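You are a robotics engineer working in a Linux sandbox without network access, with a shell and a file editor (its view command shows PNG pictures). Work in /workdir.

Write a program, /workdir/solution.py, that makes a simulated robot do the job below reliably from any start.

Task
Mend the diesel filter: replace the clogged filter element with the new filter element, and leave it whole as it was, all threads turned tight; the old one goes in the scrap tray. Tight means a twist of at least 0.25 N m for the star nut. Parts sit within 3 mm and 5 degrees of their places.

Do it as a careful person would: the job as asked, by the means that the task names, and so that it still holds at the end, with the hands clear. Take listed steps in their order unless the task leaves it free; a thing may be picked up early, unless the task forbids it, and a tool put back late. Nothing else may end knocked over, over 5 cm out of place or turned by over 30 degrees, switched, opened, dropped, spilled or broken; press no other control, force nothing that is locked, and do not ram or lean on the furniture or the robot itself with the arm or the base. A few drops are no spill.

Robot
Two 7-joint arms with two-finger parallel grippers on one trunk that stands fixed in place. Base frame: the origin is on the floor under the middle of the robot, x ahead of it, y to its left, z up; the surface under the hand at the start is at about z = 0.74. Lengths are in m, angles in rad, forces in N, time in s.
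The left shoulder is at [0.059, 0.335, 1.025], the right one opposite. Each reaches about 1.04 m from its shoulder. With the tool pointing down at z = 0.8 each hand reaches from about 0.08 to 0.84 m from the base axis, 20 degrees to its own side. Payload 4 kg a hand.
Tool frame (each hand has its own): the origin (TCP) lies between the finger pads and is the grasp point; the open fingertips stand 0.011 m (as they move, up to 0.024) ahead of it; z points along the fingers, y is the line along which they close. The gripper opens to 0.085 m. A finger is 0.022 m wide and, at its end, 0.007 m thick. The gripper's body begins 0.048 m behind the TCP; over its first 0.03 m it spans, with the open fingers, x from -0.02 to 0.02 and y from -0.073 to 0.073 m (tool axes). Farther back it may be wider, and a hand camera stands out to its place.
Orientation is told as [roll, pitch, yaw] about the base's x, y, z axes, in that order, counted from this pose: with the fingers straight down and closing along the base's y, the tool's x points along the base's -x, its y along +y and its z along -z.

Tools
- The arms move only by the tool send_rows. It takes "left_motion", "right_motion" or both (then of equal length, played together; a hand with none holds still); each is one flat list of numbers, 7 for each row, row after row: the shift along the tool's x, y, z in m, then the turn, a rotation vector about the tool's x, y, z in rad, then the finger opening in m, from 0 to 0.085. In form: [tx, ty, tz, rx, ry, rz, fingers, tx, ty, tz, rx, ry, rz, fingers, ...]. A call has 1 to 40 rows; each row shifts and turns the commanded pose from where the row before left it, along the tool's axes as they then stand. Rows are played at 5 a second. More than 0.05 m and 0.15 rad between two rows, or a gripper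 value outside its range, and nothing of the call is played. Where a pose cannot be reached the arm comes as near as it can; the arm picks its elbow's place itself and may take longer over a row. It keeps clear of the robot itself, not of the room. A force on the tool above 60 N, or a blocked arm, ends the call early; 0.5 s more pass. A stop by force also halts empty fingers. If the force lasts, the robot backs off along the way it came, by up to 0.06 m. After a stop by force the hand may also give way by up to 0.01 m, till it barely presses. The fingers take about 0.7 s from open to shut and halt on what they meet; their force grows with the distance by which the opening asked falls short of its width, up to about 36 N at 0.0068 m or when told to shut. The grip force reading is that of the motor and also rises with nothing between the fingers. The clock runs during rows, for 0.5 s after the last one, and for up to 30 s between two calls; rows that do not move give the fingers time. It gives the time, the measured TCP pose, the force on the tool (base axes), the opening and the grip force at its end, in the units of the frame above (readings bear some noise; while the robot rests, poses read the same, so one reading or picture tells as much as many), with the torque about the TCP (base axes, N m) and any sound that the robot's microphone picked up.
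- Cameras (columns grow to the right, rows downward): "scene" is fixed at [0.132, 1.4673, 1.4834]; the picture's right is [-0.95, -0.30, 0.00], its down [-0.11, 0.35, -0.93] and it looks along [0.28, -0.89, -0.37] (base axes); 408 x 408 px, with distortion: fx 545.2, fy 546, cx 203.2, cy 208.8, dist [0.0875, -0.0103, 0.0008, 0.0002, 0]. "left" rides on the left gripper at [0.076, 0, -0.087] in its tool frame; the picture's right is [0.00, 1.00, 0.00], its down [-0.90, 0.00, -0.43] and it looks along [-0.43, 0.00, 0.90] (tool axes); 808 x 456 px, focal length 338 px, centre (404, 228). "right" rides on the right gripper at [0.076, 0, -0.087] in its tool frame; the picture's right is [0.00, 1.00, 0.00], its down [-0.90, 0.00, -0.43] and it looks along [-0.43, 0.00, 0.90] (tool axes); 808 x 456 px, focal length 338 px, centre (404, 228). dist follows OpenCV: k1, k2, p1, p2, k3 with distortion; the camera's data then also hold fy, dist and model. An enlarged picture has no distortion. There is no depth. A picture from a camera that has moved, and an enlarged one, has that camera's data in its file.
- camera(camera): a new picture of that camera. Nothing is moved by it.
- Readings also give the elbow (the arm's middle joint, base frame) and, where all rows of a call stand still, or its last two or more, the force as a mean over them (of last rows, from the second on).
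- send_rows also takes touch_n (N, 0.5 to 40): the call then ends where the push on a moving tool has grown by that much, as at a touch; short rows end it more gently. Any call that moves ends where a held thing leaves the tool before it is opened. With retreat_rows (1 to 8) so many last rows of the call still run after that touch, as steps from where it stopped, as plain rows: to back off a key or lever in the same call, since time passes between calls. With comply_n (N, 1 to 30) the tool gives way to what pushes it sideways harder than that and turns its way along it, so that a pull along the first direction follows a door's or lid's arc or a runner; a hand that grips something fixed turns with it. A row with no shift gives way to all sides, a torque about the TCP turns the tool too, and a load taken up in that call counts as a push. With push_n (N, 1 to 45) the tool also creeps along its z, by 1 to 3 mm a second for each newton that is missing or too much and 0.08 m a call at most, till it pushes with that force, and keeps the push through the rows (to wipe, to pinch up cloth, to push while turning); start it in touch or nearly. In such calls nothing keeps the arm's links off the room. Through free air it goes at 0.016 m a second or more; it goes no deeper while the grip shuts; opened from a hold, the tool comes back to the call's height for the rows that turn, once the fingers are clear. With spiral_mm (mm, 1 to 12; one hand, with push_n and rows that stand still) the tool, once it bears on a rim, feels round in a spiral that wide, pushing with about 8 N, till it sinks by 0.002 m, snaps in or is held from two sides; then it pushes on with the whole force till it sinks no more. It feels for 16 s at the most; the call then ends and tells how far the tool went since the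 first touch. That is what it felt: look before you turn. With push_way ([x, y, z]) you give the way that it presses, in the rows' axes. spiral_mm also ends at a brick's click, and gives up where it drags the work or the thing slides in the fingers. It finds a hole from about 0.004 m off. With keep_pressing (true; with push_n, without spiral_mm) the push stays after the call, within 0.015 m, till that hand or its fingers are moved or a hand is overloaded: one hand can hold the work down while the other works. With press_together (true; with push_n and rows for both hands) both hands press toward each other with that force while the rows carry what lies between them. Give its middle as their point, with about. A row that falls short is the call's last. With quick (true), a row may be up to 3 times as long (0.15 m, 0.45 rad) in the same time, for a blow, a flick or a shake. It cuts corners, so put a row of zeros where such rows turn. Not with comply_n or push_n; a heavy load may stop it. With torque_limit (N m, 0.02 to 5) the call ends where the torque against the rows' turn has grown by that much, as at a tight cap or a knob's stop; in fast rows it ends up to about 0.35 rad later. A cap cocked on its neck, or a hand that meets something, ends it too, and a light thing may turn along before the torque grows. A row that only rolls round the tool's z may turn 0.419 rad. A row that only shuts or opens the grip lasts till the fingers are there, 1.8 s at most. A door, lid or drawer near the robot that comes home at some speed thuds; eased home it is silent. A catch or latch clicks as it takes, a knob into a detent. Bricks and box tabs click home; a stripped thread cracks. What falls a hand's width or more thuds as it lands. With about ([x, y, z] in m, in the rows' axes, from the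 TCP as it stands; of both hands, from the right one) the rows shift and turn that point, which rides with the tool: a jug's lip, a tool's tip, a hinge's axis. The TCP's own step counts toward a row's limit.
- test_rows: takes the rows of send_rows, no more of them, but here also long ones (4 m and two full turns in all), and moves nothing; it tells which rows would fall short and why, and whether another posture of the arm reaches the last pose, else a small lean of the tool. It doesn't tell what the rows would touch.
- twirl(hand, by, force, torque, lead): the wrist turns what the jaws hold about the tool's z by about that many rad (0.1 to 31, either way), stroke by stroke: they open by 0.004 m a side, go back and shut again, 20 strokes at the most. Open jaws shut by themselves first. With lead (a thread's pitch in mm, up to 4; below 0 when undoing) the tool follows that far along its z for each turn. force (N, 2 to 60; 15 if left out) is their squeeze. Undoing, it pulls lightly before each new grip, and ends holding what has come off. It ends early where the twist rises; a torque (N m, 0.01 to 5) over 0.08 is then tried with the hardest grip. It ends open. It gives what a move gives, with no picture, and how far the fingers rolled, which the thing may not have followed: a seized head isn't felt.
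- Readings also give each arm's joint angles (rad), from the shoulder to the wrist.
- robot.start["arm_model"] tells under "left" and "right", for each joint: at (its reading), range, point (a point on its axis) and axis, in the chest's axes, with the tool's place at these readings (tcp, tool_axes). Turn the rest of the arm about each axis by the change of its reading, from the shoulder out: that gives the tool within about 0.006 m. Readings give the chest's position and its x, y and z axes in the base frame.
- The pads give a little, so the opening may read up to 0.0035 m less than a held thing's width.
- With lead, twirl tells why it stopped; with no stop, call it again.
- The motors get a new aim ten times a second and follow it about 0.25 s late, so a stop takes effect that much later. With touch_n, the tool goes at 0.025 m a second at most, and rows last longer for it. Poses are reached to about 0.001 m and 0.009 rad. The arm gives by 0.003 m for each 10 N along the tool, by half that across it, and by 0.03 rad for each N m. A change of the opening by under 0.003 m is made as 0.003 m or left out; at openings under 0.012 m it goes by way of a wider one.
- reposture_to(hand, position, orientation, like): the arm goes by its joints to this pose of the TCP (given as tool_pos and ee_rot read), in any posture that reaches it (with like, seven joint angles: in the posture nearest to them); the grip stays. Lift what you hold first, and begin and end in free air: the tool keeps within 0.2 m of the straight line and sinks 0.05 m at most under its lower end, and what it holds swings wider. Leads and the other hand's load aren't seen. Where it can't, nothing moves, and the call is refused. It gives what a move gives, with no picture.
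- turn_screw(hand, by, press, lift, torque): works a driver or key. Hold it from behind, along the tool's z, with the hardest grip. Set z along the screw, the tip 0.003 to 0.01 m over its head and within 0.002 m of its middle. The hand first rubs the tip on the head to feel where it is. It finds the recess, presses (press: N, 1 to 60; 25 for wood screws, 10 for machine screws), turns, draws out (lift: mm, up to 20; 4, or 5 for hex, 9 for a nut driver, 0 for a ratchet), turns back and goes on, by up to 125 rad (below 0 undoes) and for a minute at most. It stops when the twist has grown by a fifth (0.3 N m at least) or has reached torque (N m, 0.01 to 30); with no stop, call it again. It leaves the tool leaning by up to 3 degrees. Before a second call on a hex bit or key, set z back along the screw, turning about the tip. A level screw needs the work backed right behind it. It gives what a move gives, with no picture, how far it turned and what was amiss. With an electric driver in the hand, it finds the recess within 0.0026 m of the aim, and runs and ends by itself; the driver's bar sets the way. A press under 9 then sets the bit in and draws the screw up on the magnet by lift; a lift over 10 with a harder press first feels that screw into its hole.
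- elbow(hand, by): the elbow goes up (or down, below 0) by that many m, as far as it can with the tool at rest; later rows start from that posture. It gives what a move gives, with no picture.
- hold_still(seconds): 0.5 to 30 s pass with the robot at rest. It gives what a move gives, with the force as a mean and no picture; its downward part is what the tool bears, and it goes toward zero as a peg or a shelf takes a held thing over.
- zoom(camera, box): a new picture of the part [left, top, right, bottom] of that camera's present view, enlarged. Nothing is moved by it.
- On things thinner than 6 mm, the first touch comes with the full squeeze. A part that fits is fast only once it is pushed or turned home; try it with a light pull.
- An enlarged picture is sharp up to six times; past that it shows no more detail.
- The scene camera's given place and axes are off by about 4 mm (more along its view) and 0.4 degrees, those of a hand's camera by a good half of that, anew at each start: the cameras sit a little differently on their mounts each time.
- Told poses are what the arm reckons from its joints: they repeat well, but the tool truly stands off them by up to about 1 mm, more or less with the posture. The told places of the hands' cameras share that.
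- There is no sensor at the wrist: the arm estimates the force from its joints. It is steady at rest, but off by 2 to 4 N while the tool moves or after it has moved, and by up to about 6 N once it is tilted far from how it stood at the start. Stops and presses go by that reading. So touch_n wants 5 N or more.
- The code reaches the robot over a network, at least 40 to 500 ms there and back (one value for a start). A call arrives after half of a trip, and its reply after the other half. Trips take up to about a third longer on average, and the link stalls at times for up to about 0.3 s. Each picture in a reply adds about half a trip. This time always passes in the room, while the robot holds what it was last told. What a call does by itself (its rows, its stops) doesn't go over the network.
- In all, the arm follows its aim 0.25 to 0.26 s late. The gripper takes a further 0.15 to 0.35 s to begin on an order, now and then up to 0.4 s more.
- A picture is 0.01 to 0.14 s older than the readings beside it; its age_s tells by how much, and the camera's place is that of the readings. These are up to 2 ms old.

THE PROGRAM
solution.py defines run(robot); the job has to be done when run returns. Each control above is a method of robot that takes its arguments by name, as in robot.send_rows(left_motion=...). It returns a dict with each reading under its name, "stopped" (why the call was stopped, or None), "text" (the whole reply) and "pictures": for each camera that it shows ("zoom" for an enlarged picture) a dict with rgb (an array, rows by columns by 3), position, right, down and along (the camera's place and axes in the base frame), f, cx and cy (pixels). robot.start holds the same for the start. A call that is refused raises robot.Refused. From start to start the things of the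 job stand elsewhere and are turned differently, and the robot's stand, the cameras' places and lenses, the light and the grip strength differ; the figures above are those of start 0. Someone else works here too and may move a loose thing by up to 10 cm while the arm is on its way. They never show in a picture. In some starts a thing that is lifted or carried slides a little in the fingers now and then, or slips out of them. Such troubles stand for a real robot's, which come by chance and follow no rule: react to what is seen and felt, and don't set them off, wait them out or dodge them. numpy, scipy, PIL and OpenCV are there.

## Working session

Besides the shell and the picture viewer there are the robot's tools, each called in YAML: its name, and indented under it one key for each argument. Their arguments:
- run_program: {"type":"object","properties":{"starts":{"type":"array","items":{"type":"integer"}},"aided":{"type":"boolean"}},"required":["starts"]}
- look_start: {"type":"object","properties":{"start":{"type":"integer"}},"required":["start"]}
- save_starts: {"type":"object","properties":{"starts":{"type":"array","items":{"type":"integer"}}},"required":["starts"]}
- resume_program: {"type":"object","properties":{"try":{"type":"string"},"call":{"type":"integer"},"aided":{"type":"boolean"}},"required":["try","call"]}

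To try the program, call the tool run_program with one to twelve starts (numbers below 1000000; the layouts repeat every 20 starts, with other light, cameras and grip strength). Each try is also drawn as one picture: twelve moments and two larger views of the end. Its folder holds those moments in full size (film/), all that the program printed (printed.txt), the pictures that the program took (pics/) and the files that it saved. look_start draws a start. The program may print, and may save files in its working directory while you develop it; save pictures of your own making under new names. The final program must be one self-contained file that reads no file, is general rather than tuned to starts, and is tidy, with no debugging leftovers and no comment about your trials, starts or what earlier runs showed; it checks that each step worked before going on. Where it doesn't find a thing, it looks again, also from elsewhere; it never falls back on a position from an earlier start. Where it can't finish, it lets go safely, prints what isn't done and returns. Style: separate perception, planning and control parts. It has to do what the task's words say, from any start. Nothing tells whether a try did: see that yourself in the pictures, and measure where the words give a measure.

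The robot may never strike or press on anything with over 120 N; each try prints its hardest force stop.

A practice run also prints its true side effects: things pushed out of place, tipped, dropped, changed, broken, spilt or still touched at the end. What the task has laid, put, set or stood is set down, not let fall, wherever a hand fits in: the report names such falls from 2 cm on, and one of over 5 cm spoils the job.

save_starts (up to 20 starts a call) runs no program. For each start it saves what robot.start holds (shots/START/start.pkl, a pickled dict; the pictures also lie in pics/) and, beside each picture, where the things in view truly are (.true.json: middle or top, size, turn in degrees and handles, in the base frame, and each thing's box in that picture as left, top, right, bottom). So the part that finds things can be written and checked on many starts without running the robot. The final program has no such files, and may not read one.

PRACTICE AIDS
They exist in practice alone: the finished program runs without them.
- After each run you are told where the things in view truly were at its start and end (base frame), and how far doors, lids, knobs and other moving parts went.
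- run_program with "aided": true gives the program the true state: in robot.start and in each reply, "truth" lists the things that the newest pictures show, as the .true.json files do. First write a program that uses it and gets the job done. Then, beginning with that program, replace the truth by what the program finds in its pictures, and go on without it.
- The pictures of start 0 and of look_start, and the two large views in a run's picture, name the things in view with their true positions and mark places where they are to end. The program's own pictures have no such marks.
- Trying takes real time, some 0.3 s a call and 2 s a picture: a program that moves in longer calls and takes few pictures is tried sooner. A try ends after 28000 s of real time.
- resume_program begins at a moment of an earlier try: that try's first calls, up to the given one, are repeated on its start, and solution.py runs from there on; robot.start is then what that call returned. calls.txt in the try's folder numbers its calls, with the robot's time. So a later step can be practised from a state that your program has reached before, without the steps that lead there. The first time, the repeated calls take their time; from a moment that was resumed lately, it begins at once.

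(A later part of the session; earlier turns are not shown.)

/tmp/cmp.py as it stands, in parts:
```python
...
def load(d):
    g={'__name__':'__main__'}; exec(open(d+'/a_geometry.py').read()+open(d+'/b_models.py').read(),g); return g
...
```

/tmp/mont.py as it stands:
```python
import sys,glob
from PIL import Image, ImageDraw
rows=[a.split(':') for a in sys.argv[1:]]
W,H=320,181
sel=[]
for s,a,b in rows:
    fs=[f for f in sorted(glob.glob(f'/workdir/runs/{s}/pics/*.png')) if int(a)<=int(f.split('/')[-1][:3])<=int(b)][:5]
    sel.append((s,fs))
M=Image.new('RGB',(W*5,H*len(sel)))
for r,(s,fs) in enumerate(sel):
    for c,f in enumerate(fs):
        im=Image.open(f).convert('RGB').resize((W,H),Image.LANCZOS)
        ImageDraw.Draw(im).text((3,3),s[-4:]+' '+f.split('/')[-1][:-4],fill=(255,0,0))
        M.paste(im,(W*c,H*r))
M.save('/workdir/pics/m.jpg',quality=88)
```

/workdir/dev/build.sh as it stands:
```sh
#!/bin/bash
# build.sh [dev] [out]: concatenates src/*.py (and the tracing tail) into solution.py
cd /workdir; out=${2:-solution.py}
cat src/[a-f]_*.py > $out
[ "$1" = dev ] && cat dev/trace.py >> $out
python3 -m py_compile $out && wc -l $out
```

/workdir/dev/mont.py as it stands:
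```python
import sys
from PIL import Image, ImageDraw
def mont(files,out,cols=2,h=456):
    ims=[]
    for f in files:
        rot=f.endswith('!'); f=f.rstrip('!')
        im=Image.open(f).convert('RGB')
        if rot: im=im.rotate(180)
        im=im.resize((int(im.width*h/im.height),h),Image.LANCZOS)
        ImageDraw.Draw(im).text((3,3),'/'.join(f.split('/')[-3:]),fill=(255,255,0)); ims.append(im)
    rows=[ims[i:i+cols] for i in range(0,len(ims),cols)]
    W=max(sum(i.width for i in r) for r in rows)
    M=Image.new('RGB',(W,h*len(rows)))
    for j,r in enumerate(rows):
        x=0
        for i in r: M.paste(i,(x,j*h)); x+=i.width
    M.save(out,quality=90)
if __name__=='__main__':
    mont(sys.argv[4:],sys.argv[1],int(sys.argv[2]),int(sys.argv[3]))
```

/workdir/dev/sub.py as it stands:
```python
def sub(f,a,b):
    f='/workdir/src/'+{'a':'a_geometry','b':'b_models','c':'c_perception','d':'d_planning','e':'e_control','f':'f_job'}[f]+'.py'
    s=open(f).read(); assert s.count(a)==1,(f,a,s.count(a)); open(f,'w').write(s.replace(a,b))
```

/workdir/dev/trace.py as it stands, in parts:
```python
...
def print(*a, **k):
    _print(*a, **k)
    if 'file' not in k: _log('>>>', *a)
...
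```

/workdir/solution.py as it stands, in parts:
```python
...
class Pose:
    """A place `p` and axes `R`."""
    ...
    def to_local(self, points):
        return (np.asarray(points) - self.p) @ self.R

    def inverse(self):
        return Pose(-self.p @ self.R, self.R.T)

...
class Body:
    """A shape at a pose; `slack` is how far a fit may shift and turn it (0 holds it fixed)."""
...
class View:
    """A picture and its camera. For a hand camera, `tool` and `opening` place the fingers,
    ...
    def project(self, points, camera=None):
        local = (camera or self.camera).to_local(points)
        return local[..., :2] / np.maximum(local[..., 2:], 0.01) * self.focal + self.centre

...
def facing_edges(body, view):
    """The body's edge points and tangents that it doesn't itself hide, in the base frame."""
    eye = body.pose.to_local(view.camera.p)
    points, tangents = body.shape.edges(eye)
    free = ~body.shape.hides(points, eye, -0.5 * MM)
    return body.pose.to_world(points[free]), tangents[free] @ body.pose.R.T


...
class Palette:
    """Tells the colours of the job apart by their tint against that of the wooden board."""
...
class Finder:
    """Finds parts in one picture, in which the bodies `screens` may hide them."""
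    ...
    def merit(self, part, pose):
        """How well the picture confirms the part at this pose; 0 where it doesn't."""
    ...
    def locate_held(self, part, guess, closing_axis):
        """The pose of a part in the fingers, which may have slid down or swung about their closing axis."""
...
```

run_program:
  starts: [5024,5025,5026,5027,5028,5029,5030,5031,5032,5033,5034,5035]

```text
start 5024: the program ran to its end; ended at 558 s after 246 calls; force stops 0; side effects: none; picture: runs/039_start5024/film.png
truly, at the start (base frame, m): new filter element middle [0.58, 0.223, 0.792], turned 7.0 degrees; filter dome middle [0.635, 0.02, 0.863], turned -90.0 degrees; star nut middle [0.635, 0.02, 0.918], turned -90.0 degrees; filter scrap top [0.635, -0.245, 0.756], turned -90.0 degrees
truly, at the end (base frame, m): filter dome middle [0.635, 0.02, 0.863], turned -90.0 degrees; star nut middle [0.636, 0.02, 0.918], turned 45.0 degrees; clogged filter element middle [0.626, -0.235, 0.796], turned -106.0 degrees; filter scrap top [0.636, -0.245, 0.756], turned -90.0 degrees; diesel filter bowl middle [0.635, 0.019, 0.834], turned -90.0 degrees; scrap tray middle [0.636, -0.245, 0.767], turned -90.0 degrees; filter job board middle [0.706, 0.02, 0.746], turned -90.0 degrees
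The filter is mended. The star nut took a twist of about 0.55 N m.

start 5025: the program ran to its end; ended at 703 s after 339 calls; force stops 0; side effects: none; picture: runs/039_start5025/film.png
truly, at the start (base frame, m): new filter element middle [0.449, 0.24, 0.792], turned -158.0 degrees; filter dome middle [0.535, 0.02, 0.863], turned -90.0 degrees; star nut middle [0.535, 0.02, 0.918], turned -90.0 degrees; filter scrap top [0.535, -0.245, 0.756], turned -90.0 degrees; diesel filter bowl middle [0.535, 0.02, 0.834], turned -90.0 degrees; scrap tray middle [0.535, -0.245, 0.767], turned -90.0 degrees
truly, at the end (base frame, m): filter dome middle [0.535, 0.019, 0.863], turned -90.0 degrees; star nut middle [0.535, 0.019, 0.918], turned -75.0 degrees; clogged filter element middle [0.539, -0.236, 0.796], turned -106.0 degrees; filter scrap top [0.535, -0.245, 0.756], turned -90.0 degrees; scrap tray middle [0.535, -0.245, 0.767], turned -90.0 degrees; diesel filter bowl middle [0.535, 0.019, 0.834], turned -90.0 degrees; filter job board middle [0.605, 0.02, 0.746], turned -90.0 degrees
Trying again: a part slipped out of the fingers.
Trying again: a part slipped out of the fingers.
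The filter is mended. The star nut took a twist of about 0.58 N m.

start 5026: the program ran to its end; ended at 633 s after 246 calls; force stops 0; side effects: none; picture: runs/039_start5026/film.png
truly, at the start (base frame, m): new filter element middle [0.494, 0.304, 0.792], turned -121.0 degrees; filter dome middle [0.535, 0.02, 0.863], turned -90.0 degrees; star nut middle [0.535, 0.02, 0.918], turned -90.0 degrees; filter scrap top [0.535, -0.245, 0.756], turned -90.0 degrees; diesel filter bowl middle [0.535, 0.02, 0.834], turned -90.0 degrees; scrap tray middle [0.535, -0.245, 0.767], turned -90.0 degrees; filter job board middle [0.605, 0.02, 0.746], turned -90.0 degrees
truly, at the end (base frame, m): filter dome middle [0.535, 0.019, 0.863], turned -90.0 degrees; star nut middle [0.535, 0.019, 0.918], turned 2.0 degrees; clogged filter element middle [0.538, -0.236, 0.796], turned -103.0 degrees; filter scrap top [0.535, -0.245, 0.756], turned -90.0 degrees; scrap tray middle [0.535, -0.245, 0.767], turned -90.0 degrees; diesel filter bowl middle [0.535, 0.019, 0.834], turned -90.0 degrees; filter job board middle [0.605, 0.02, 0.746], turned -90.0 degrees
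The filter is mended. The star nut took a twist of about 0.55 N m.

start 5027: the program ran to its end; ended at 528 s after 247 calls; force stops 0; side effects: none; picture: runs/039_start5027/film.png
truly, at the start (base frame, m): new filter element middle [0.609, 0.276, 0.792], turned -80.0 degrees; filter dome middle [0.635, 0.12, 0.863], turned -90.0 degrees; star nut middle [0.635, 0.12, 0.918], turned -90.0 degrees; filter scrap top [0.635, -0.145, 0.756], turned -90.0 degrees; scrap tray middle [0.635, -0.145, 0.767], turned -90.0 degrees; diesel filter bowl middle [0.635, 0.12, 0.834], turned -90.0 degrees
truly, at the end (base frame, m): filter dome middle [0.636, 0.12, 0.863], turned -89.0 degrees; star nut middle [0.636, 0.12, 0.918], turned 47.0 degrees; clogged filter element middle [0.639, -0.139, 0.796], turned -110.0 degrees; filter scrap top [0.636, -0.145, 0.756], turned -90.0 degrees; scrap tray middle [0.636, -0.145, 0.767], turned -90.0 degrees; diesel filter bowl middle [0.636, 0.12, 0.834], turned -90.0 degrees; filter job board middle [0.705, 0.12, 0.746], turned -90.0 degrees
The filter is mended. The star nut took a twist of about 0.61 N m.

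start 5028: the program ran to its end; ended at 599 s after 268 calls; force stops 0; side effects: none; picture: runs/039_start5028/film.png
truly, at the start (base frame, m): new filter element middle [0.515, 0.293, 0.792], turned -23.0 degrees; filter dome middle [0.535, 0.07, 0.863], turned -90.0 degrees; star nut middle [0.535, 0.07, 0.918], turned -90.0 degrees; filter scrap top [0.535, -0.195, 0.756], turned -90.0 degrees; scrap tray middle [0.535, -0.195, 0.767], turned -90.0 degrees; diesel filter bowl middle [0.535, 0.07, 0.834], turned -90.0 degrees; filter job board middle [0.605, 0.07, 0.746], turned -90.0 degrees
truly, at the end (base frame, m): filter dome middle [0.535, 0.07, 0.863], turned -90.0 degrees; star nut middle [0.536, 0.07, 0.918], turned 6.0 degrees; clogged filter element middle [0.526, -0.185, 0.796], turned -104.0 degrees; filter scrap top [0.535, -0.195, 0.756], turned -90.0 degrees; scrap tray middle [0.535, -0.195, 0.767], turned -90.0 degrees; diesel filter bowl middle [0.535, 0.07, 0.834], turned -90.0 degrees; filter job board middle [0.605, 0.07, 0.746], turned -90.0 degrees
Trying again: the fingers met something on the way to the new element.
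The filter is mended. The star nut took a twist of about 0.54 N m.

start 5029: the program ran to its end; ended at 550 s after 247 calls; force stops 0; side effects: none; picture: runs/039_start5029/film.png
truly, at the start (base frame, m): new filter element middle [0.544, 0.329, 0.792], turned -35.0 degrees; filter dome middle [0.585, 0.07, 0.863], turned -90.0 degrees; star nut middle [0.585, 0.069, 0.918], turned -90.0 degrees; filter scrap top [0.585, -0.195, 0.756], turned -90.0 degrees; diesel filter bowl middle [0.585, 0.07, 0.834], turned -90.0 degrees; filter job board middle [0.655, 0.07, 0.746], turned -90.0 degrees
truly, at the end (base frame, m): filter dome middle [0.586, 0.072, 0.863], turned -91.0 degrees; star nut middle [0.586, 0.072, 0.918], turned 3.0 degrees; clogged filter element middle [0.589, -0.182, 0.796], turned -100.0 degrees; filter scrap top [0.585, -0.2, 0.756], turned -90.0 degrees; scrap tray middle [0.585, -0.2, 0.767], turned -90.0 degrees; diesel filter bowl middle [0.586, 0.072, 0.834], turned -91.0 degrees; filter job board middle [0.655, 0.07, 0.746], turned -90.0 degrees
The filter is mended. The star nut took a twist of about 0.67 N m.

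start 5030: the program ran to its end; ended at 565 s after 275 calls; force stops 0; side effects: none; picture: runs/039_start5030/film.png
truly, at the start (base frame, m): new filter element middle [0.497, 0.217, 0.792], turned -88.0 degrees; filter dome middle [0.585, 0.07, 0.863], turned -90.0 degrees; star nut middle [0.585, 0.069, 0.918], turned -90.0 degrees; filter scrap top [0.585, -0.195, 0.756], turned -90.0 degrees; scrap tray middle [0.585, -0.195, 0.767], turned -90.0 degrees; diesel filter bowl middle [0.585, 0.07, 0.834], turned -90.0 degrees
truly, at the end (base frame, m): filter dome middle [0.584, 0.069, 0.863], turned -87.0 degrees; star nut middle [0.585, 0.07, 0.918], turned 25.0 degrees; clogged filter element middle [0.588, -0.188, 0.796], turned -117.0 degrees; filter scrap top [0.585, -0.195, 0.756], turned -90.0 degrees; scrap tray middle [0.585, -0.195, 0.767], turned -90.0 degrees; diesel filter bowl middle [0.584, 0.07, 0.834], turned -90.0 degrees; filter job board middle [0.655, 0.07, 0.746], turned -90.0 degrees
Trying again: a part slipped out of the fingers.
The filter is mended. The star nut took a twist of about 0.56 N m.

start 5031: the program ran to its end; ended at 590 s after 273 calls; force stops 0; side effects: none; picture: runs/039_start5031/film.png
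truly, at the start (base frame, m): new filter element middle [0.569, 0.234, 0.792], turned 86.0 degrees; filter dome middle [0.635, 0.07, 0.863], turned -90.0 degrees; star nut middle [0.635, 0.069, 0.918], turned -90.0 degrees; filter scrap top [0.635, -0.195, 0.756], turned -90.0 degrees; scrap tray middle [0.635, -0.195, 0.767], turned -90.0 degrees
truly, at the end (base frame, m): filter dome middle [0.635, 0.071, 0.863], turned -83.0 degrees; star nut middle [0.636, 0.071, 0.918], turned 47.0 degrees; clogged filter element middle [0.627, -0.182, 0.796], turned -103.0 degrees; filter scrap top [0.635, -0.2, 0.756], turned -90.0 degrees; scrap tray middle [0.635, -0.2, 0.767], turned -90.0 degrees; diesel filter bowl middle [0.636, 0.07, 0.834], turned -90.0 degrees; filter job board middle [0.705, 0.07, 0.746], turned -90.0 degrees
Trying again: a part slipped out of the fingers.
The filter is mended. The star nut took a twist of about 0.60 N m.

start 5032: the program ran to its end; ended at 702 s after 288 calls; force stops 0; side effects: none; picture: runs/039_start5032/film.png
truly, at the start (base frame, m): new filter element middle [0.64, 0.31, 0.792], turned 180.0 degrees; filter dome middle [0.635, 0.02, 0.863], turned -90.0 degrees; star nut middle [0.635, 0.02, 0.918], turned -90.0 degrees; filter scrap top [0.635, -0.245, 0.756], turned -90.0 degrees; scrap tray middle [0.635, -0.245, 0.767], turned -90.0 degrees; diesel filter bowl middle [0.635, 0.02, 0.834], turned -90.0 degrees
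truly, at the end (base frame, m): filter dome middle [0.633, 0.021, 0.863], turned -96.0 degrees; star nut middle [0.634, 0.021, 0.918], turned 11.0 degrees; clogged filter element middle [0.64, -0.236, 0.796], turned -106.0 degrees; filter scrap top [0.635, -0.245, 0.756], turned -90.0 degrees; diesel filter bowl middle [0.633, 0.021, 0.834], turned -91.0 degrees; scrap tray middle [0.635, -0.245, 0.767], turned -90.0 degrees; filter job board middle [0.705, 0.02, 0.746], turned -90.0 degrees
Trying again: something was in the way of the dome.
The filter is mended. The star nut took a twist of about 0.62 N m.

start 5033: the program ran to its end; ended at 540 s after 257 calls; force stops 0; side effects: none; picture: runs/039_start5033/film.png
truly, at the start (base frame, m): new filter element middle [0.501, 0.063, 0.792], turned -48.0 degrees; filter dome middle [0.535, -0.08, 0.863], turned -90.0 degrees; star nut middle [0.535, -0.08, 0.918], turned -90.0 degrees; filter scrap top [0.535, -0.345, 0.756], turned -90.0 degrees; scrap tray middle [0.535, -0.345, 0.767], turned -90.0 degrees; diesel filter bowl middle [0.535, -0.08, 0.834], turned -90.0 degrees; filter job board middle [0.605, -0.08, 0.746], turned -90.0 degrees
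truly, at the end (base frame, m): filter dome middle [0.535, -0.079, 0.863], turned -94.0 degrees; star nut middle [0.535, -0.079, 0.918], turned 26.0 degrees; clogged filter element middle [0.539, -0.333, 0.796], turned -103.0 degrees; filter scrap top [0.535, -0.345, 0.756], turned -90.0 degrees; diesel filter bowl middle [0.535, -0.079, 0.834], turned -90.0 degrees; scrap tray middle [0.535, -0.345, 0.767], turned -90.0 degrees; filter job board middle [0.605, -0.08, 0.746], turned -90.0 degrees
The filter is mended. The star nut took a twist of about 0.52 N m.

start 5034: the program ran to its end; ended at 593 s after 253 calls; force stops 0; side effects: none; picture: runs/039_start5034/film.png
truly, at the start (base frame, m): new filter element middle [0.588, 0.256, 0.792], turned 107.0 degrees; filter dome middle [0.585, -0.03, 0.863], turned -90.0 degrees; star nut middle [0.585, -0.03, 0.918], turned -90.0 degrees; filter scrap top [0.585, -0.295, 0.756], turned -90.0 degrees; scrap tray middle [0.585, -0.295, 0.767], turned -90.0 degrees; diesel filter bowl middle [0.585, -0.03, 0.834], turned -90.0 degrees
truly, at the end (base frame, m): filter dome middle [0.586, -0.029, 0.863], turned -91.0 degrees; star nut middle [0.586, -0.029, 0.918], turned 31.0 degrees; clogged filter element middle [0.589, -0.286, 0.796], turned -104.0 degrees; filter scrap top [0.585, -0.295, 0.756], turned -90.0 degrees; diesel filter bowl middle [0.586, -0.029, 0.834], turned -90.0 degrees; scrap tray middle [0.585, -0.295, 0.767], turned -90.0 degrees; filter job board middle [0.655, -0.03, 0.746], turned -90.0 degrees
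The filter is mended. The star nut took a twist of about 0.72 N m.

start 5035: the program ran to its end; ended at 551 s after 264 calls; force stops 0; side effects: none; picture: runs/039_start5035/film.png
truly, at the start (base frame, m): new filter element middle [0.45, 0.202, 0.792], turned -20.0 degrees; filter dome middle [0.535, 0.02, 0.863], turned -90.0 degrees; star nut middle [0.535, 0.02, 0.918], turned -90.0 degrees; filter scrap top [0.535, -0.245, 0.756], turned -90.0 degrees; scrap tray middle [0.535, -0.245, 0.767], turned -90.0 degrees; diesel filter bowl middle [0.535, 0.02, 0.834], turned -90.0 degrees
truly, at the end (base frame, m): filter dome middle [0.536, 0.019, 0.863], turned -90.0 degrees; star nut middle [0.537, 0.019, 0.918], turned 33.0 degrees; clogged filter element middle [0.539, -0.236, 0.796], turned -102.0 degrees; filter scrap top [0.536, -0.245, 0.756], turned -90.0 degrees; scrap tray middle [0.536, -0.245, 0.767], turned -90.0 degrees; diesel filter bowl middle [0.536, 0.019, 0.834], turned -90.0 degrees; filter job board middle [0.605, 0.02, 0.746], turned -90.0 degrees
Trying again: the new element isn't between the fingers.
The filter is mended. The star nut took a twist of about 0.54 N m.
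```

```bash
cd /workdir; cp solution.py dev/final_039.py
python3 - <<'E'
from PIL import Image, ImageDraw
import glob
ims=[]
for s in range(5024,5036):
    f=sorted(glob.glob(f'runs/039_start{s}/film/*.png'))[-1]
    im=Image.open(f).convert('RGB'); 
    im=im.crop((120,0,520,400))
    ImageDraw.Draw(im).text((4,4),str(s),fill=(255,0,0))
    ims.append(im)
M=Image.new('RGB',(1600,400*3))
for i,im in enumerate(ims): M.paste(im,(400*(i%4),400*(i//4)))
M.save('pics/ends039.jpg',quality=88)
E
python3 - <<'E'
import glob,re
for s in (5025,5028,5030,5031,5032,5035):
    calls=[l.split() for l in open(f'/workdir/runs/039_start{s}/calls.txt')]
    pics=[f.split('/')[-1] for f in sorted(glob.glob(f'/workdir/runs/039_start{s}/pics/*.png'))][3:]
    k=0; out=[]
    for c in calls:
        if c[3] in('zoom','camera'): k+=1
        if c[3]=='hold_still': out.append((c[0],c[1],pics[k-2:k+4]))
    print(s,out)
E
```

```text
5025 [('60', '154.6', ['062_zoom.png', '072_zoom.png', '084_zoom.png', '086_left.png', '087_zoom.png', '089_zoom.png']), ('133', '284.2', ['155_zoom.png', '158_zoom.png', '167_zoom.png', '169_left.png', '170_zoom.png', '171_zoom.png']), ('225', '444.9', ['249_left.png', '251_zoom.png', '268_zoom.png', '270_left.png', '271_zoom.png', '275_zoom.png']), ('250', '510.6', ['277_left.png', '279_zoom.png', '294_zoom.png', '296_left.png', '297_zoom.png', '301_zoom.png'])]
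5028 [('128', '304.6', ['152_zoom.png', '154_zoom.png', '163_zoom.png', '166_zoom.png', '167_left.png', '168_zoom.png'])]
5030 [('113', '243.3', ['132_zoom.png', '135_zoom.png', '145_zoom.png', '147_left.png', '148_zoom.png', '151_zoom.png'])]
5031 [('173', '372.6', ['197_zoom.png', '200_zoom.png', '209_zoom.png', '211_left.png', '212_zoom.png', '215_zoom.png'])]
5032 []
5035 [('128', '283.7', ['152_zoom.png', '155_zoom.png', '161_zoom.png', '164_zoom.png', '165_left.png', '166_zoom.png'])]
```

View /workdir/pics/ends039.jpg

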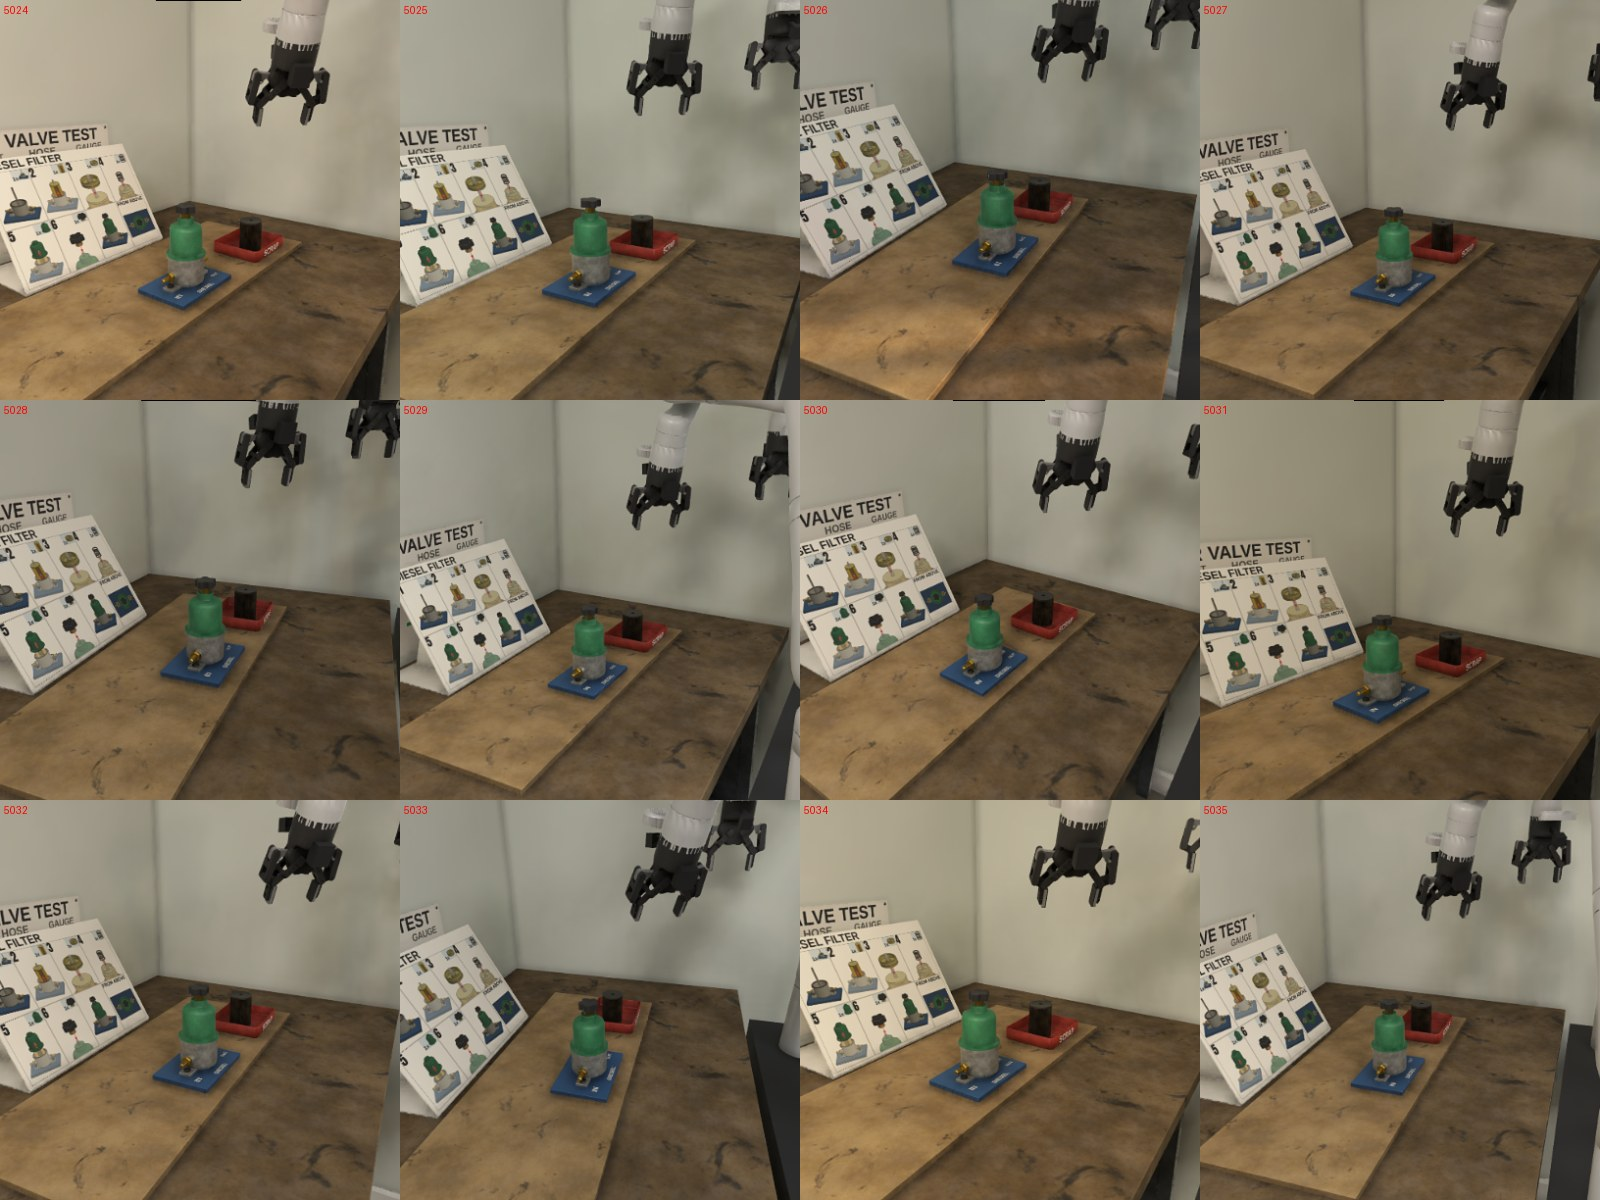

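```bash
cd /workdir; ls runs/039_start5032/pics | grep png | awk -F_ '$1>85 && $1<135' | tr '\n' ' '; sed -n '66,100p' runs/039_start5032/calls.txt | awk '{printf "%s:%s:%s ", $1,$2,substr($4,1,4)}'; python3 /tmp/mont.py 039_start5025:72:92 039_start5025:249:275 039_start5025:277:301 039_start5028:152:168 039_start5030:132:151 039_start5031:197:215 039_start5035:152:166 039_start5032:90:112
```

```text
086_zoom.png 089_left.png 092_zoom.png 095_zoom.png 102_zoom.png 107_left.png 110_zoom.png 115_zoom.png 117_left.png 121_zoom.png 124_zoom.png 130_zoom.png 66:195.8:came 67:199.0:send 68:200.5:send 69:200.9:zoom 70:203.0:send 71:205.5:send 72:205.9:zoom 73:207.5:send 74:209.6:send 75:215.2:send 76:218.4:send 77:218.8:zoom 78:222.1:send 79:223.6:send 80:226.2:send 81:228.8:send 82:229.3:came 83:233.4:send 84:233.8:zoom 85:235.7:send 86:237.1:send 87:238.7:send 88:240.6:send 89:241.0:zoom 90:244.7:send 91:245.2:came 92:248.5:send 93:250.0:send 94:250.4:zoom 95:252.4:send 96:255.0:send 97:255.4:zoom 98:257.1:send 99:259.1:send 100:262.8:send 
```

View /workdir/pics/m.jpg

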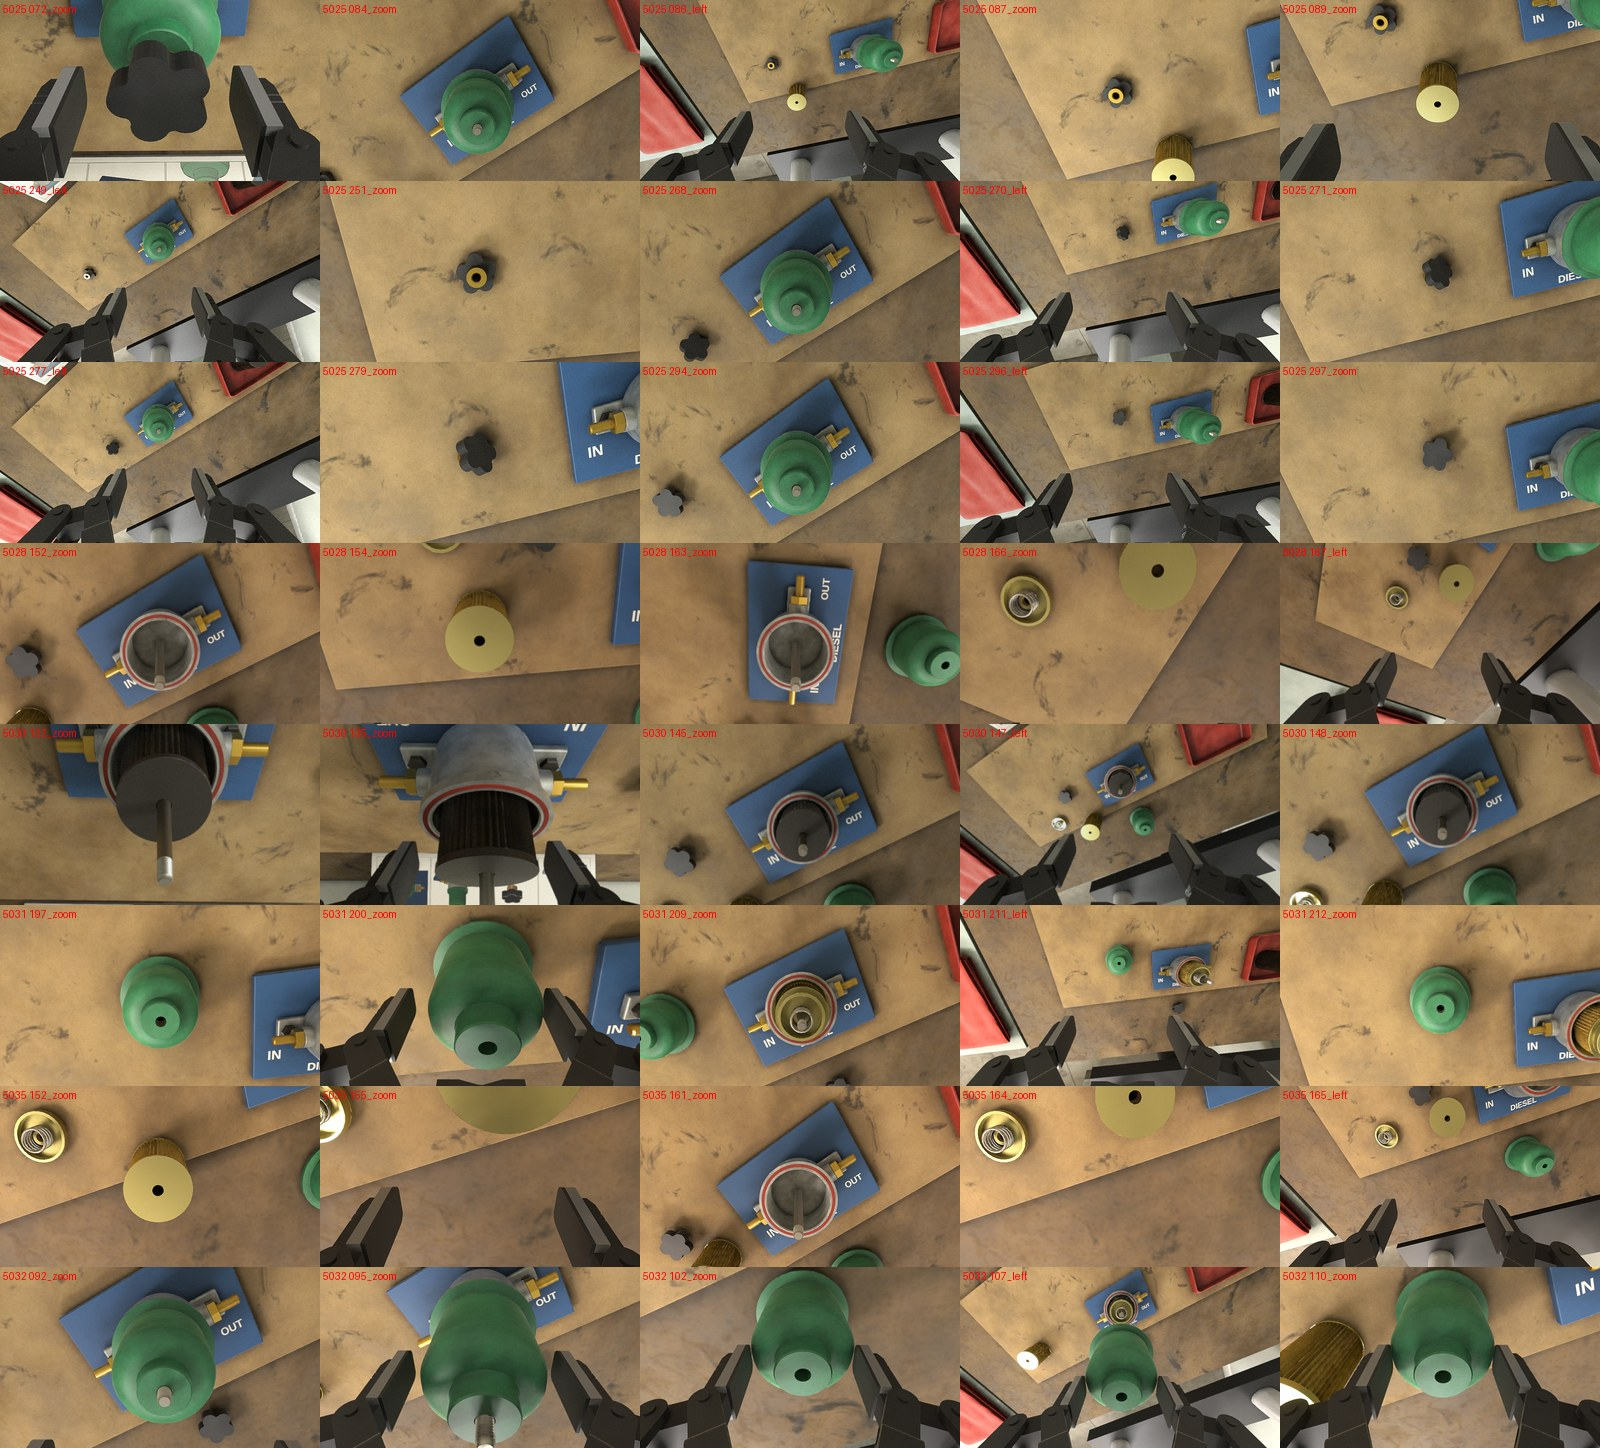

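```bash
cd /workdir; python3 /tmp/mont.py 039_start5025:150:171 039_start5032:83:102 039_start5032:107:124 039_start5032:225:262
```

```text
(no output)
```

View /workdir/pics/m.jpg

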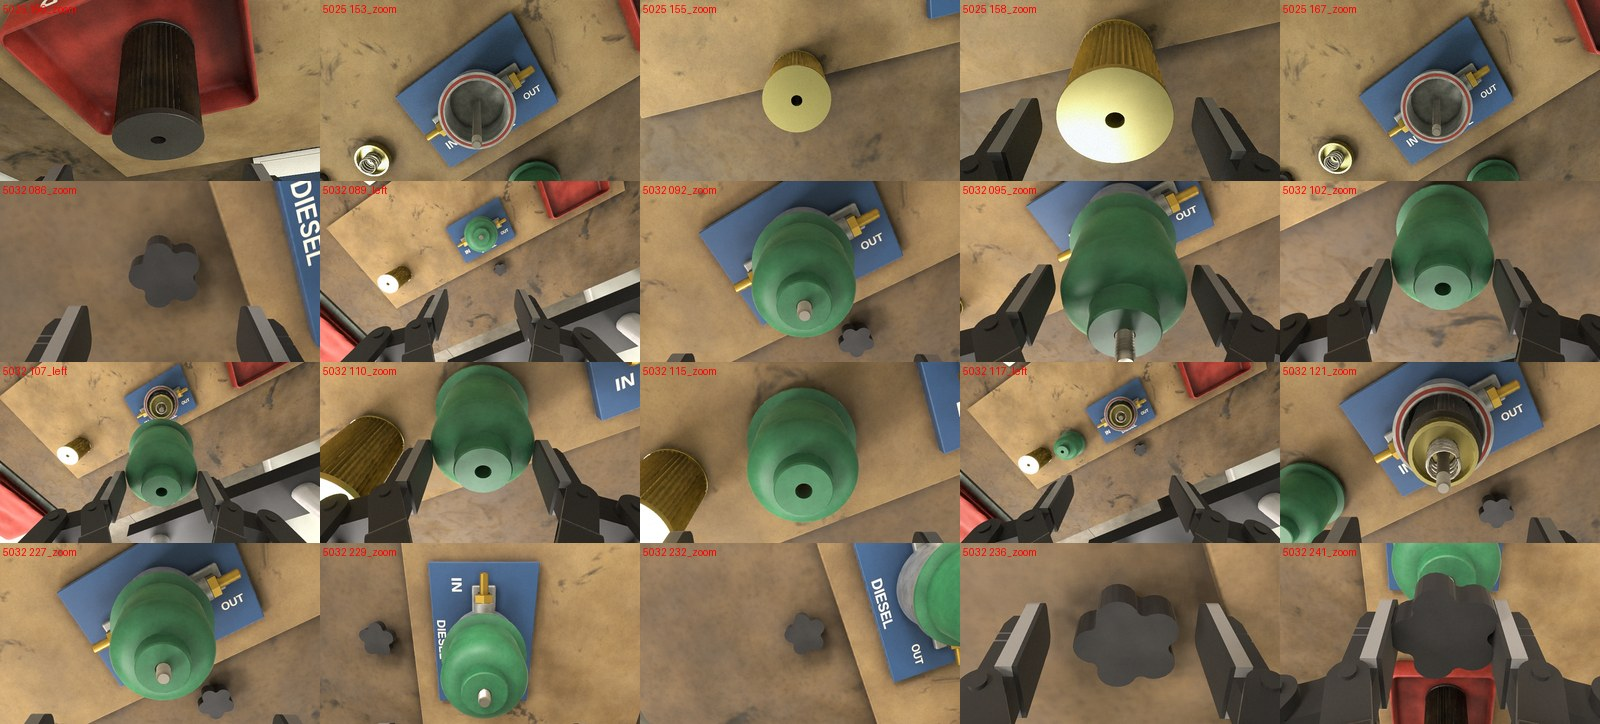

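```bash
cd /workdir; cat runs/039_start5032/pics/102_zoom.json | tr -d ' \n' | cut -c1-600; echo; cat runs/039_start5032/pics/000_left.json | tr -d ' \n' | cut -c1-500; echo; sed -n '100,290p' runs/039_start5032/calls.txt | awk '{printf "%s:%s:%s ", $1,$2,substr($4,1,1)}'; echo; ls runs/039_start5032/pics | grep png | awk -F_ '$1>195' | tr '\n' ' '
```

```text
{"position":[0.5523,0.1214,0.9077],"right":[-0.3969,-0.9179,-0.001],"down":[-0.8303,0.3586,0.4268],"along":[-0.3913,0.1702,-0.9044],"f":483.5,"cx":405.4,"cy":130.1,"age_s":0.019}

{"position":[0.3319,0.211,1.1881],"right":[-0.0012,1.0,0.004],"down":[0.9012,-0.0007,0.4335],"along":[0.4335,0.0041,-0.9012],"f":338.3,"cx":404.0,"cy":228.0,"age_s":0.028}

100:262.8:s 101:265.7:s 102:266.2:z 103:267.9:s 104:270.4:s 105:272.2:s 106:273.9:s 107:274.4:z 108:278.9:s 109:279.2:z 110:285.6:s 111:287.4:s 112:287.8:z 113:290.1:s 114:292.6:s 115:293.0:z 116:294.6:s 117:297.0:s 118:304.7:s 119:308.1:s 120:308.5:z 121:309.6:z 122:311.5:s 123:315.4:s 124:317.1:s 125:318.8:s 126:319.2:z 127:327.1:s 128:327.5:z 129:331.1:s 130:331.6:z 131:334.1:s 132:336.6:s 133:337.0:z 134:338.6:s 135:340.9:s 136:342.6:s 137:346.1:s 138:346.6:z 139:348.3:s 140:351.0:s 141:351.4:c 142:360.6:s 143:362.2:s 144:364.4:s 145:364.8:z 146:366.9:s 147:367.3:z 148:370.9:s 149:372.3:s 150:372.7:z 151:375.1:s 152:381.1:s 153:381.7:z 154:383.3:s 155:385.6:s 156:387.3:s 157:390.6:s 158:390.9:z 159:392.6:s 160:395.4:s 161:395.9:c 162:400.7:s 163:402.2:s 164:404.4:s 165:404.9:z 166:406.5:s 167:406.9:z 168:407.6:z 169:409.2:s 170:409.6:z 171:412.8:s 172:414.3:s 173:414.8:z 174:417.3:s 175:421.0:s 176:421.4:z 177:423.0:s 178:425.0:s 179:426.7:s 180:429.9:s 181:430.3:z 182:432.3:s 183:437.5:s 184:439.2:s 185:439.6:c 186:441.4:s 187:442.7:s 188:444.2:s 189:446.4:s 190:446.9:z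 191:451.7:s 192:452.0:z 193:455.1:s 194:456.6:s 195:457.1:z 196:459.9:s 197:465.5:s 198:465.9:z 199:468.0:s 200:470.1:s 201:471.9:s 202:474.9:s 203:475.4:z 204:478.2:s 205:480.4:s 206:480.8:c 207:486.9:s 208:488.8:s 209:490.1:s 210:492.1:s 211:501.0:s 212:502.3:s 213:502.8:z 214:505.4:s 215:507.9:s 216:508.2:z 217:510.3:s 218:512.4:s 219:518.7:s 220:520.2:s 221:529.0:s 222:529.5:z 223:531.5:s 224:534.1:s 225:534.5:z 226:536.5:s 227:538.7:s 228:545.0:s 229:546.9:s 230:555.7:s 231:556.2:z 232:558.2:s 233:560.8:s 234:561.2:z 235:563.2:s 236:565.4:s 237:571.7:s 238:573.4:s 239:582.3:s 240:582.7:z 241:584.7:s 242:587.3:s 243:587.7:z 244:589.7:s 245:591.4:s 246:597.7:s 247:599.6:s 248:608.6:s 249:609.1:z 250:611.2:s 251:613.8:s 252:614.1:z 253:616.1:s 254:618.3:s 255:624.6:s 256:626.5:s 257:635.4:s 258:635.8:z 259:638.0:s 260:640.5:s 261:641.1:z 262:643.3:s 263:645.3:s 264:654.2:s 265:655.7:s 266:664.6:s 267:665.0:z 268:667.1:s 269:669.6:s 270:670.0:z 271:671.9:s 272:674.4:s 273:680.8:s 274:682.1:s 275:683.2:s 276:684.3:s 277:685.4:s 278:686.5:s 279:687.6:s 280:688.7:s 281:691.1:s 282:693.1:s 283:693.7:z 284:697.1:s 285:697.5:z 286:698.5:z 287:700.4:s 288:701.7:s 
196_left.png 200_zoom.png 202_zoom.png 203_zoom.png 205_zoom.png 209_zoom.png 212_zoom.png 217_zoom.png 222_left.png 227_zoom.png 229_zoom.png 232_zoom.png 236_zoom.png 241_zoom.png 244_left.png 252_zoom.png 255_zoom.png 262_zoom.png 265_zoom.png 272_zoom.png 275_zoom.png 282_zoom.png 285_zoom.png 291_zoom.png 295_zoom.png 301_zoom.png 304_zoom.png 311_zoom.png 314_zoom.png 328_zoom.png 330_zoom.png 331_zoom.png 
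```

```bash
cd /workdir; cat > dev/e20.py <<'E'
"""Replays sight_held on the pictures of plain runs: e20.py RUN PART picnums.."""
import sys, json, glob, numpy as np, cv2
sys.path.insert(0,'/workdir/dev')
import importlib.util
spec=importlib.util.spec_from_file_location('S',sys.argv[1]); S=importlib.util.module_from_spec(spec); spec.loader.exec_module(S)
from PIL import Image
run=sys.argv[2]
def pic(n,kind=None):
    f=sorted(glob.glob(f'/workdir/runs/{run}/pics/{n:03d}_{kind or "*"}.png'))[0]
    d=json.load(open(f[:-4]+'.json')); d={k:np.array(v) if isinstance(v,list) else v for k,v in d.items()}
    d['rgb']=np.array(Image.open(f).convert('RGB')); return d
IN=S.Pose([0.076,0,-0.087],np.column_stack([[0,1,0],[-.9018,0,-.4322],[-.4322,0,.9018]]))
def tool(d):
    R=np.column_stack([d[k] for k in('right','down','along')]); u,_,v=np.linalg.svd(R)
    return S.Pose(d['position'],u@v)@IN.inverse()
p0=pic(0,'left'); first=S.View(p0,tool(p0),.085); pal=S.Palette(first)
part=getattr(S,sys.argv[3]); ims=[]
for n in map(int,sys.argv[4:]):
    d=pic(n); t=tool(d); v=S.View(d,t,part.grip_width); F=S.Finder(v,pal)
    guess=S.Pose(t.p-part.grip_height*S.UP)
    pose=F.locate_held(part,guess,t.R[:,1])
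    print(n,'tcp',t.p.round(4),'tool z',t.R[:,2].round(3),'yaw',round(t.yaw,2),end=' ')
    im=d['rgb'].copy()
    if pose is None: print(None)
    else:
        print('foot in tool',(t.to_local(pose.p)*1000).round(1),'lean',round(pose.lean,3),'axis in tool',(t.R.T@pose.R[:,2]).round(3),'merit',round(F.merit(part,pose),1))
        for x,y in v.project(S.facing_edges(S.Body(part.shape,pose),v)[0]): cv2.circle(im,(int(x),int(y)),1,(255,0,0),-1)
    ims.append(im)
Image.fromarray(np.hstack(ims[:2])).save('/workdir/pics/m.jpg',quality=90)
E
python3 dev/e20.py solution.py 039_start5032 DOME 102 110 217
```

```text
Traceback (most recent call last):
  File "/workdir/dev/e20.py", line 5, in <module>
    spec=importlib.util.spec_from_file_location('S',sys.argv[1]); S=importlib.util.module_from_spec(spec); spec.loader.exec_module(S)
                                                                                                           ~~~~~~~~~~~~~~~~~~~~~~~^^^
  File "/workdir/solution.py", line 216, in <module>
    @dataclass(eq=False, repr=False)
     ~~~~~~~~~^^^^^^^^^^^^^^^^^^^^^^
AttributeError: 'NoneType' object has no attribute '__dict__'. Did you mean: '__dir__'?
```

View /workdir/pics/m.jpg

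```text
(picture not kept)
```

```bash
cd /workdir/dev; cat > /tmp/ed.py <<'E'
from sub import sub
sub('b', """    fallen: "Part" = None           # how it looks and is gripped when it doesn't stand upright
""", """    fallen: object = None           # the Part that it looks and is gripped like when it doesn't stand upright
""")
E
PYTHONPATH=. python3 /tmp/ed.py; cd ..; dev/build.sh plain /tmp/cand.py; python3 dev/e20.py /tmp/cand.py 039_start5032 DOME 102 110 217
```

```text
1974 /tmp/cand.py
102 tcp [0.4831 0.1514 0.8202] tool z [ 0.006 -0.001 -1.   ] yaw 2.73 foot in tool [ 3.3  1.3 78.2] lean 0.0 axis in tool [ 0.006 -0.001 -1.   ] merit 102.2
110 tcp [0.6235 0.2016 0.8314] tool z [-0.001 -0.005 -1.   ] yaw 2.72 foot in tool [ 3.7  0.9 76.9] lean 0.0 axis in tool [ 0.001  0.005 -1.   ] merit 81.6
217 tcp [0.6336 0.021  0.9932] tool z [ 0.002 -0.001 -1.   ] yaw 2.65 foot in tool [ 1.7  1.2 52.7] lean 0.038 axis in tool [ 0.039  0.011 -0.999] merit 19.3
```

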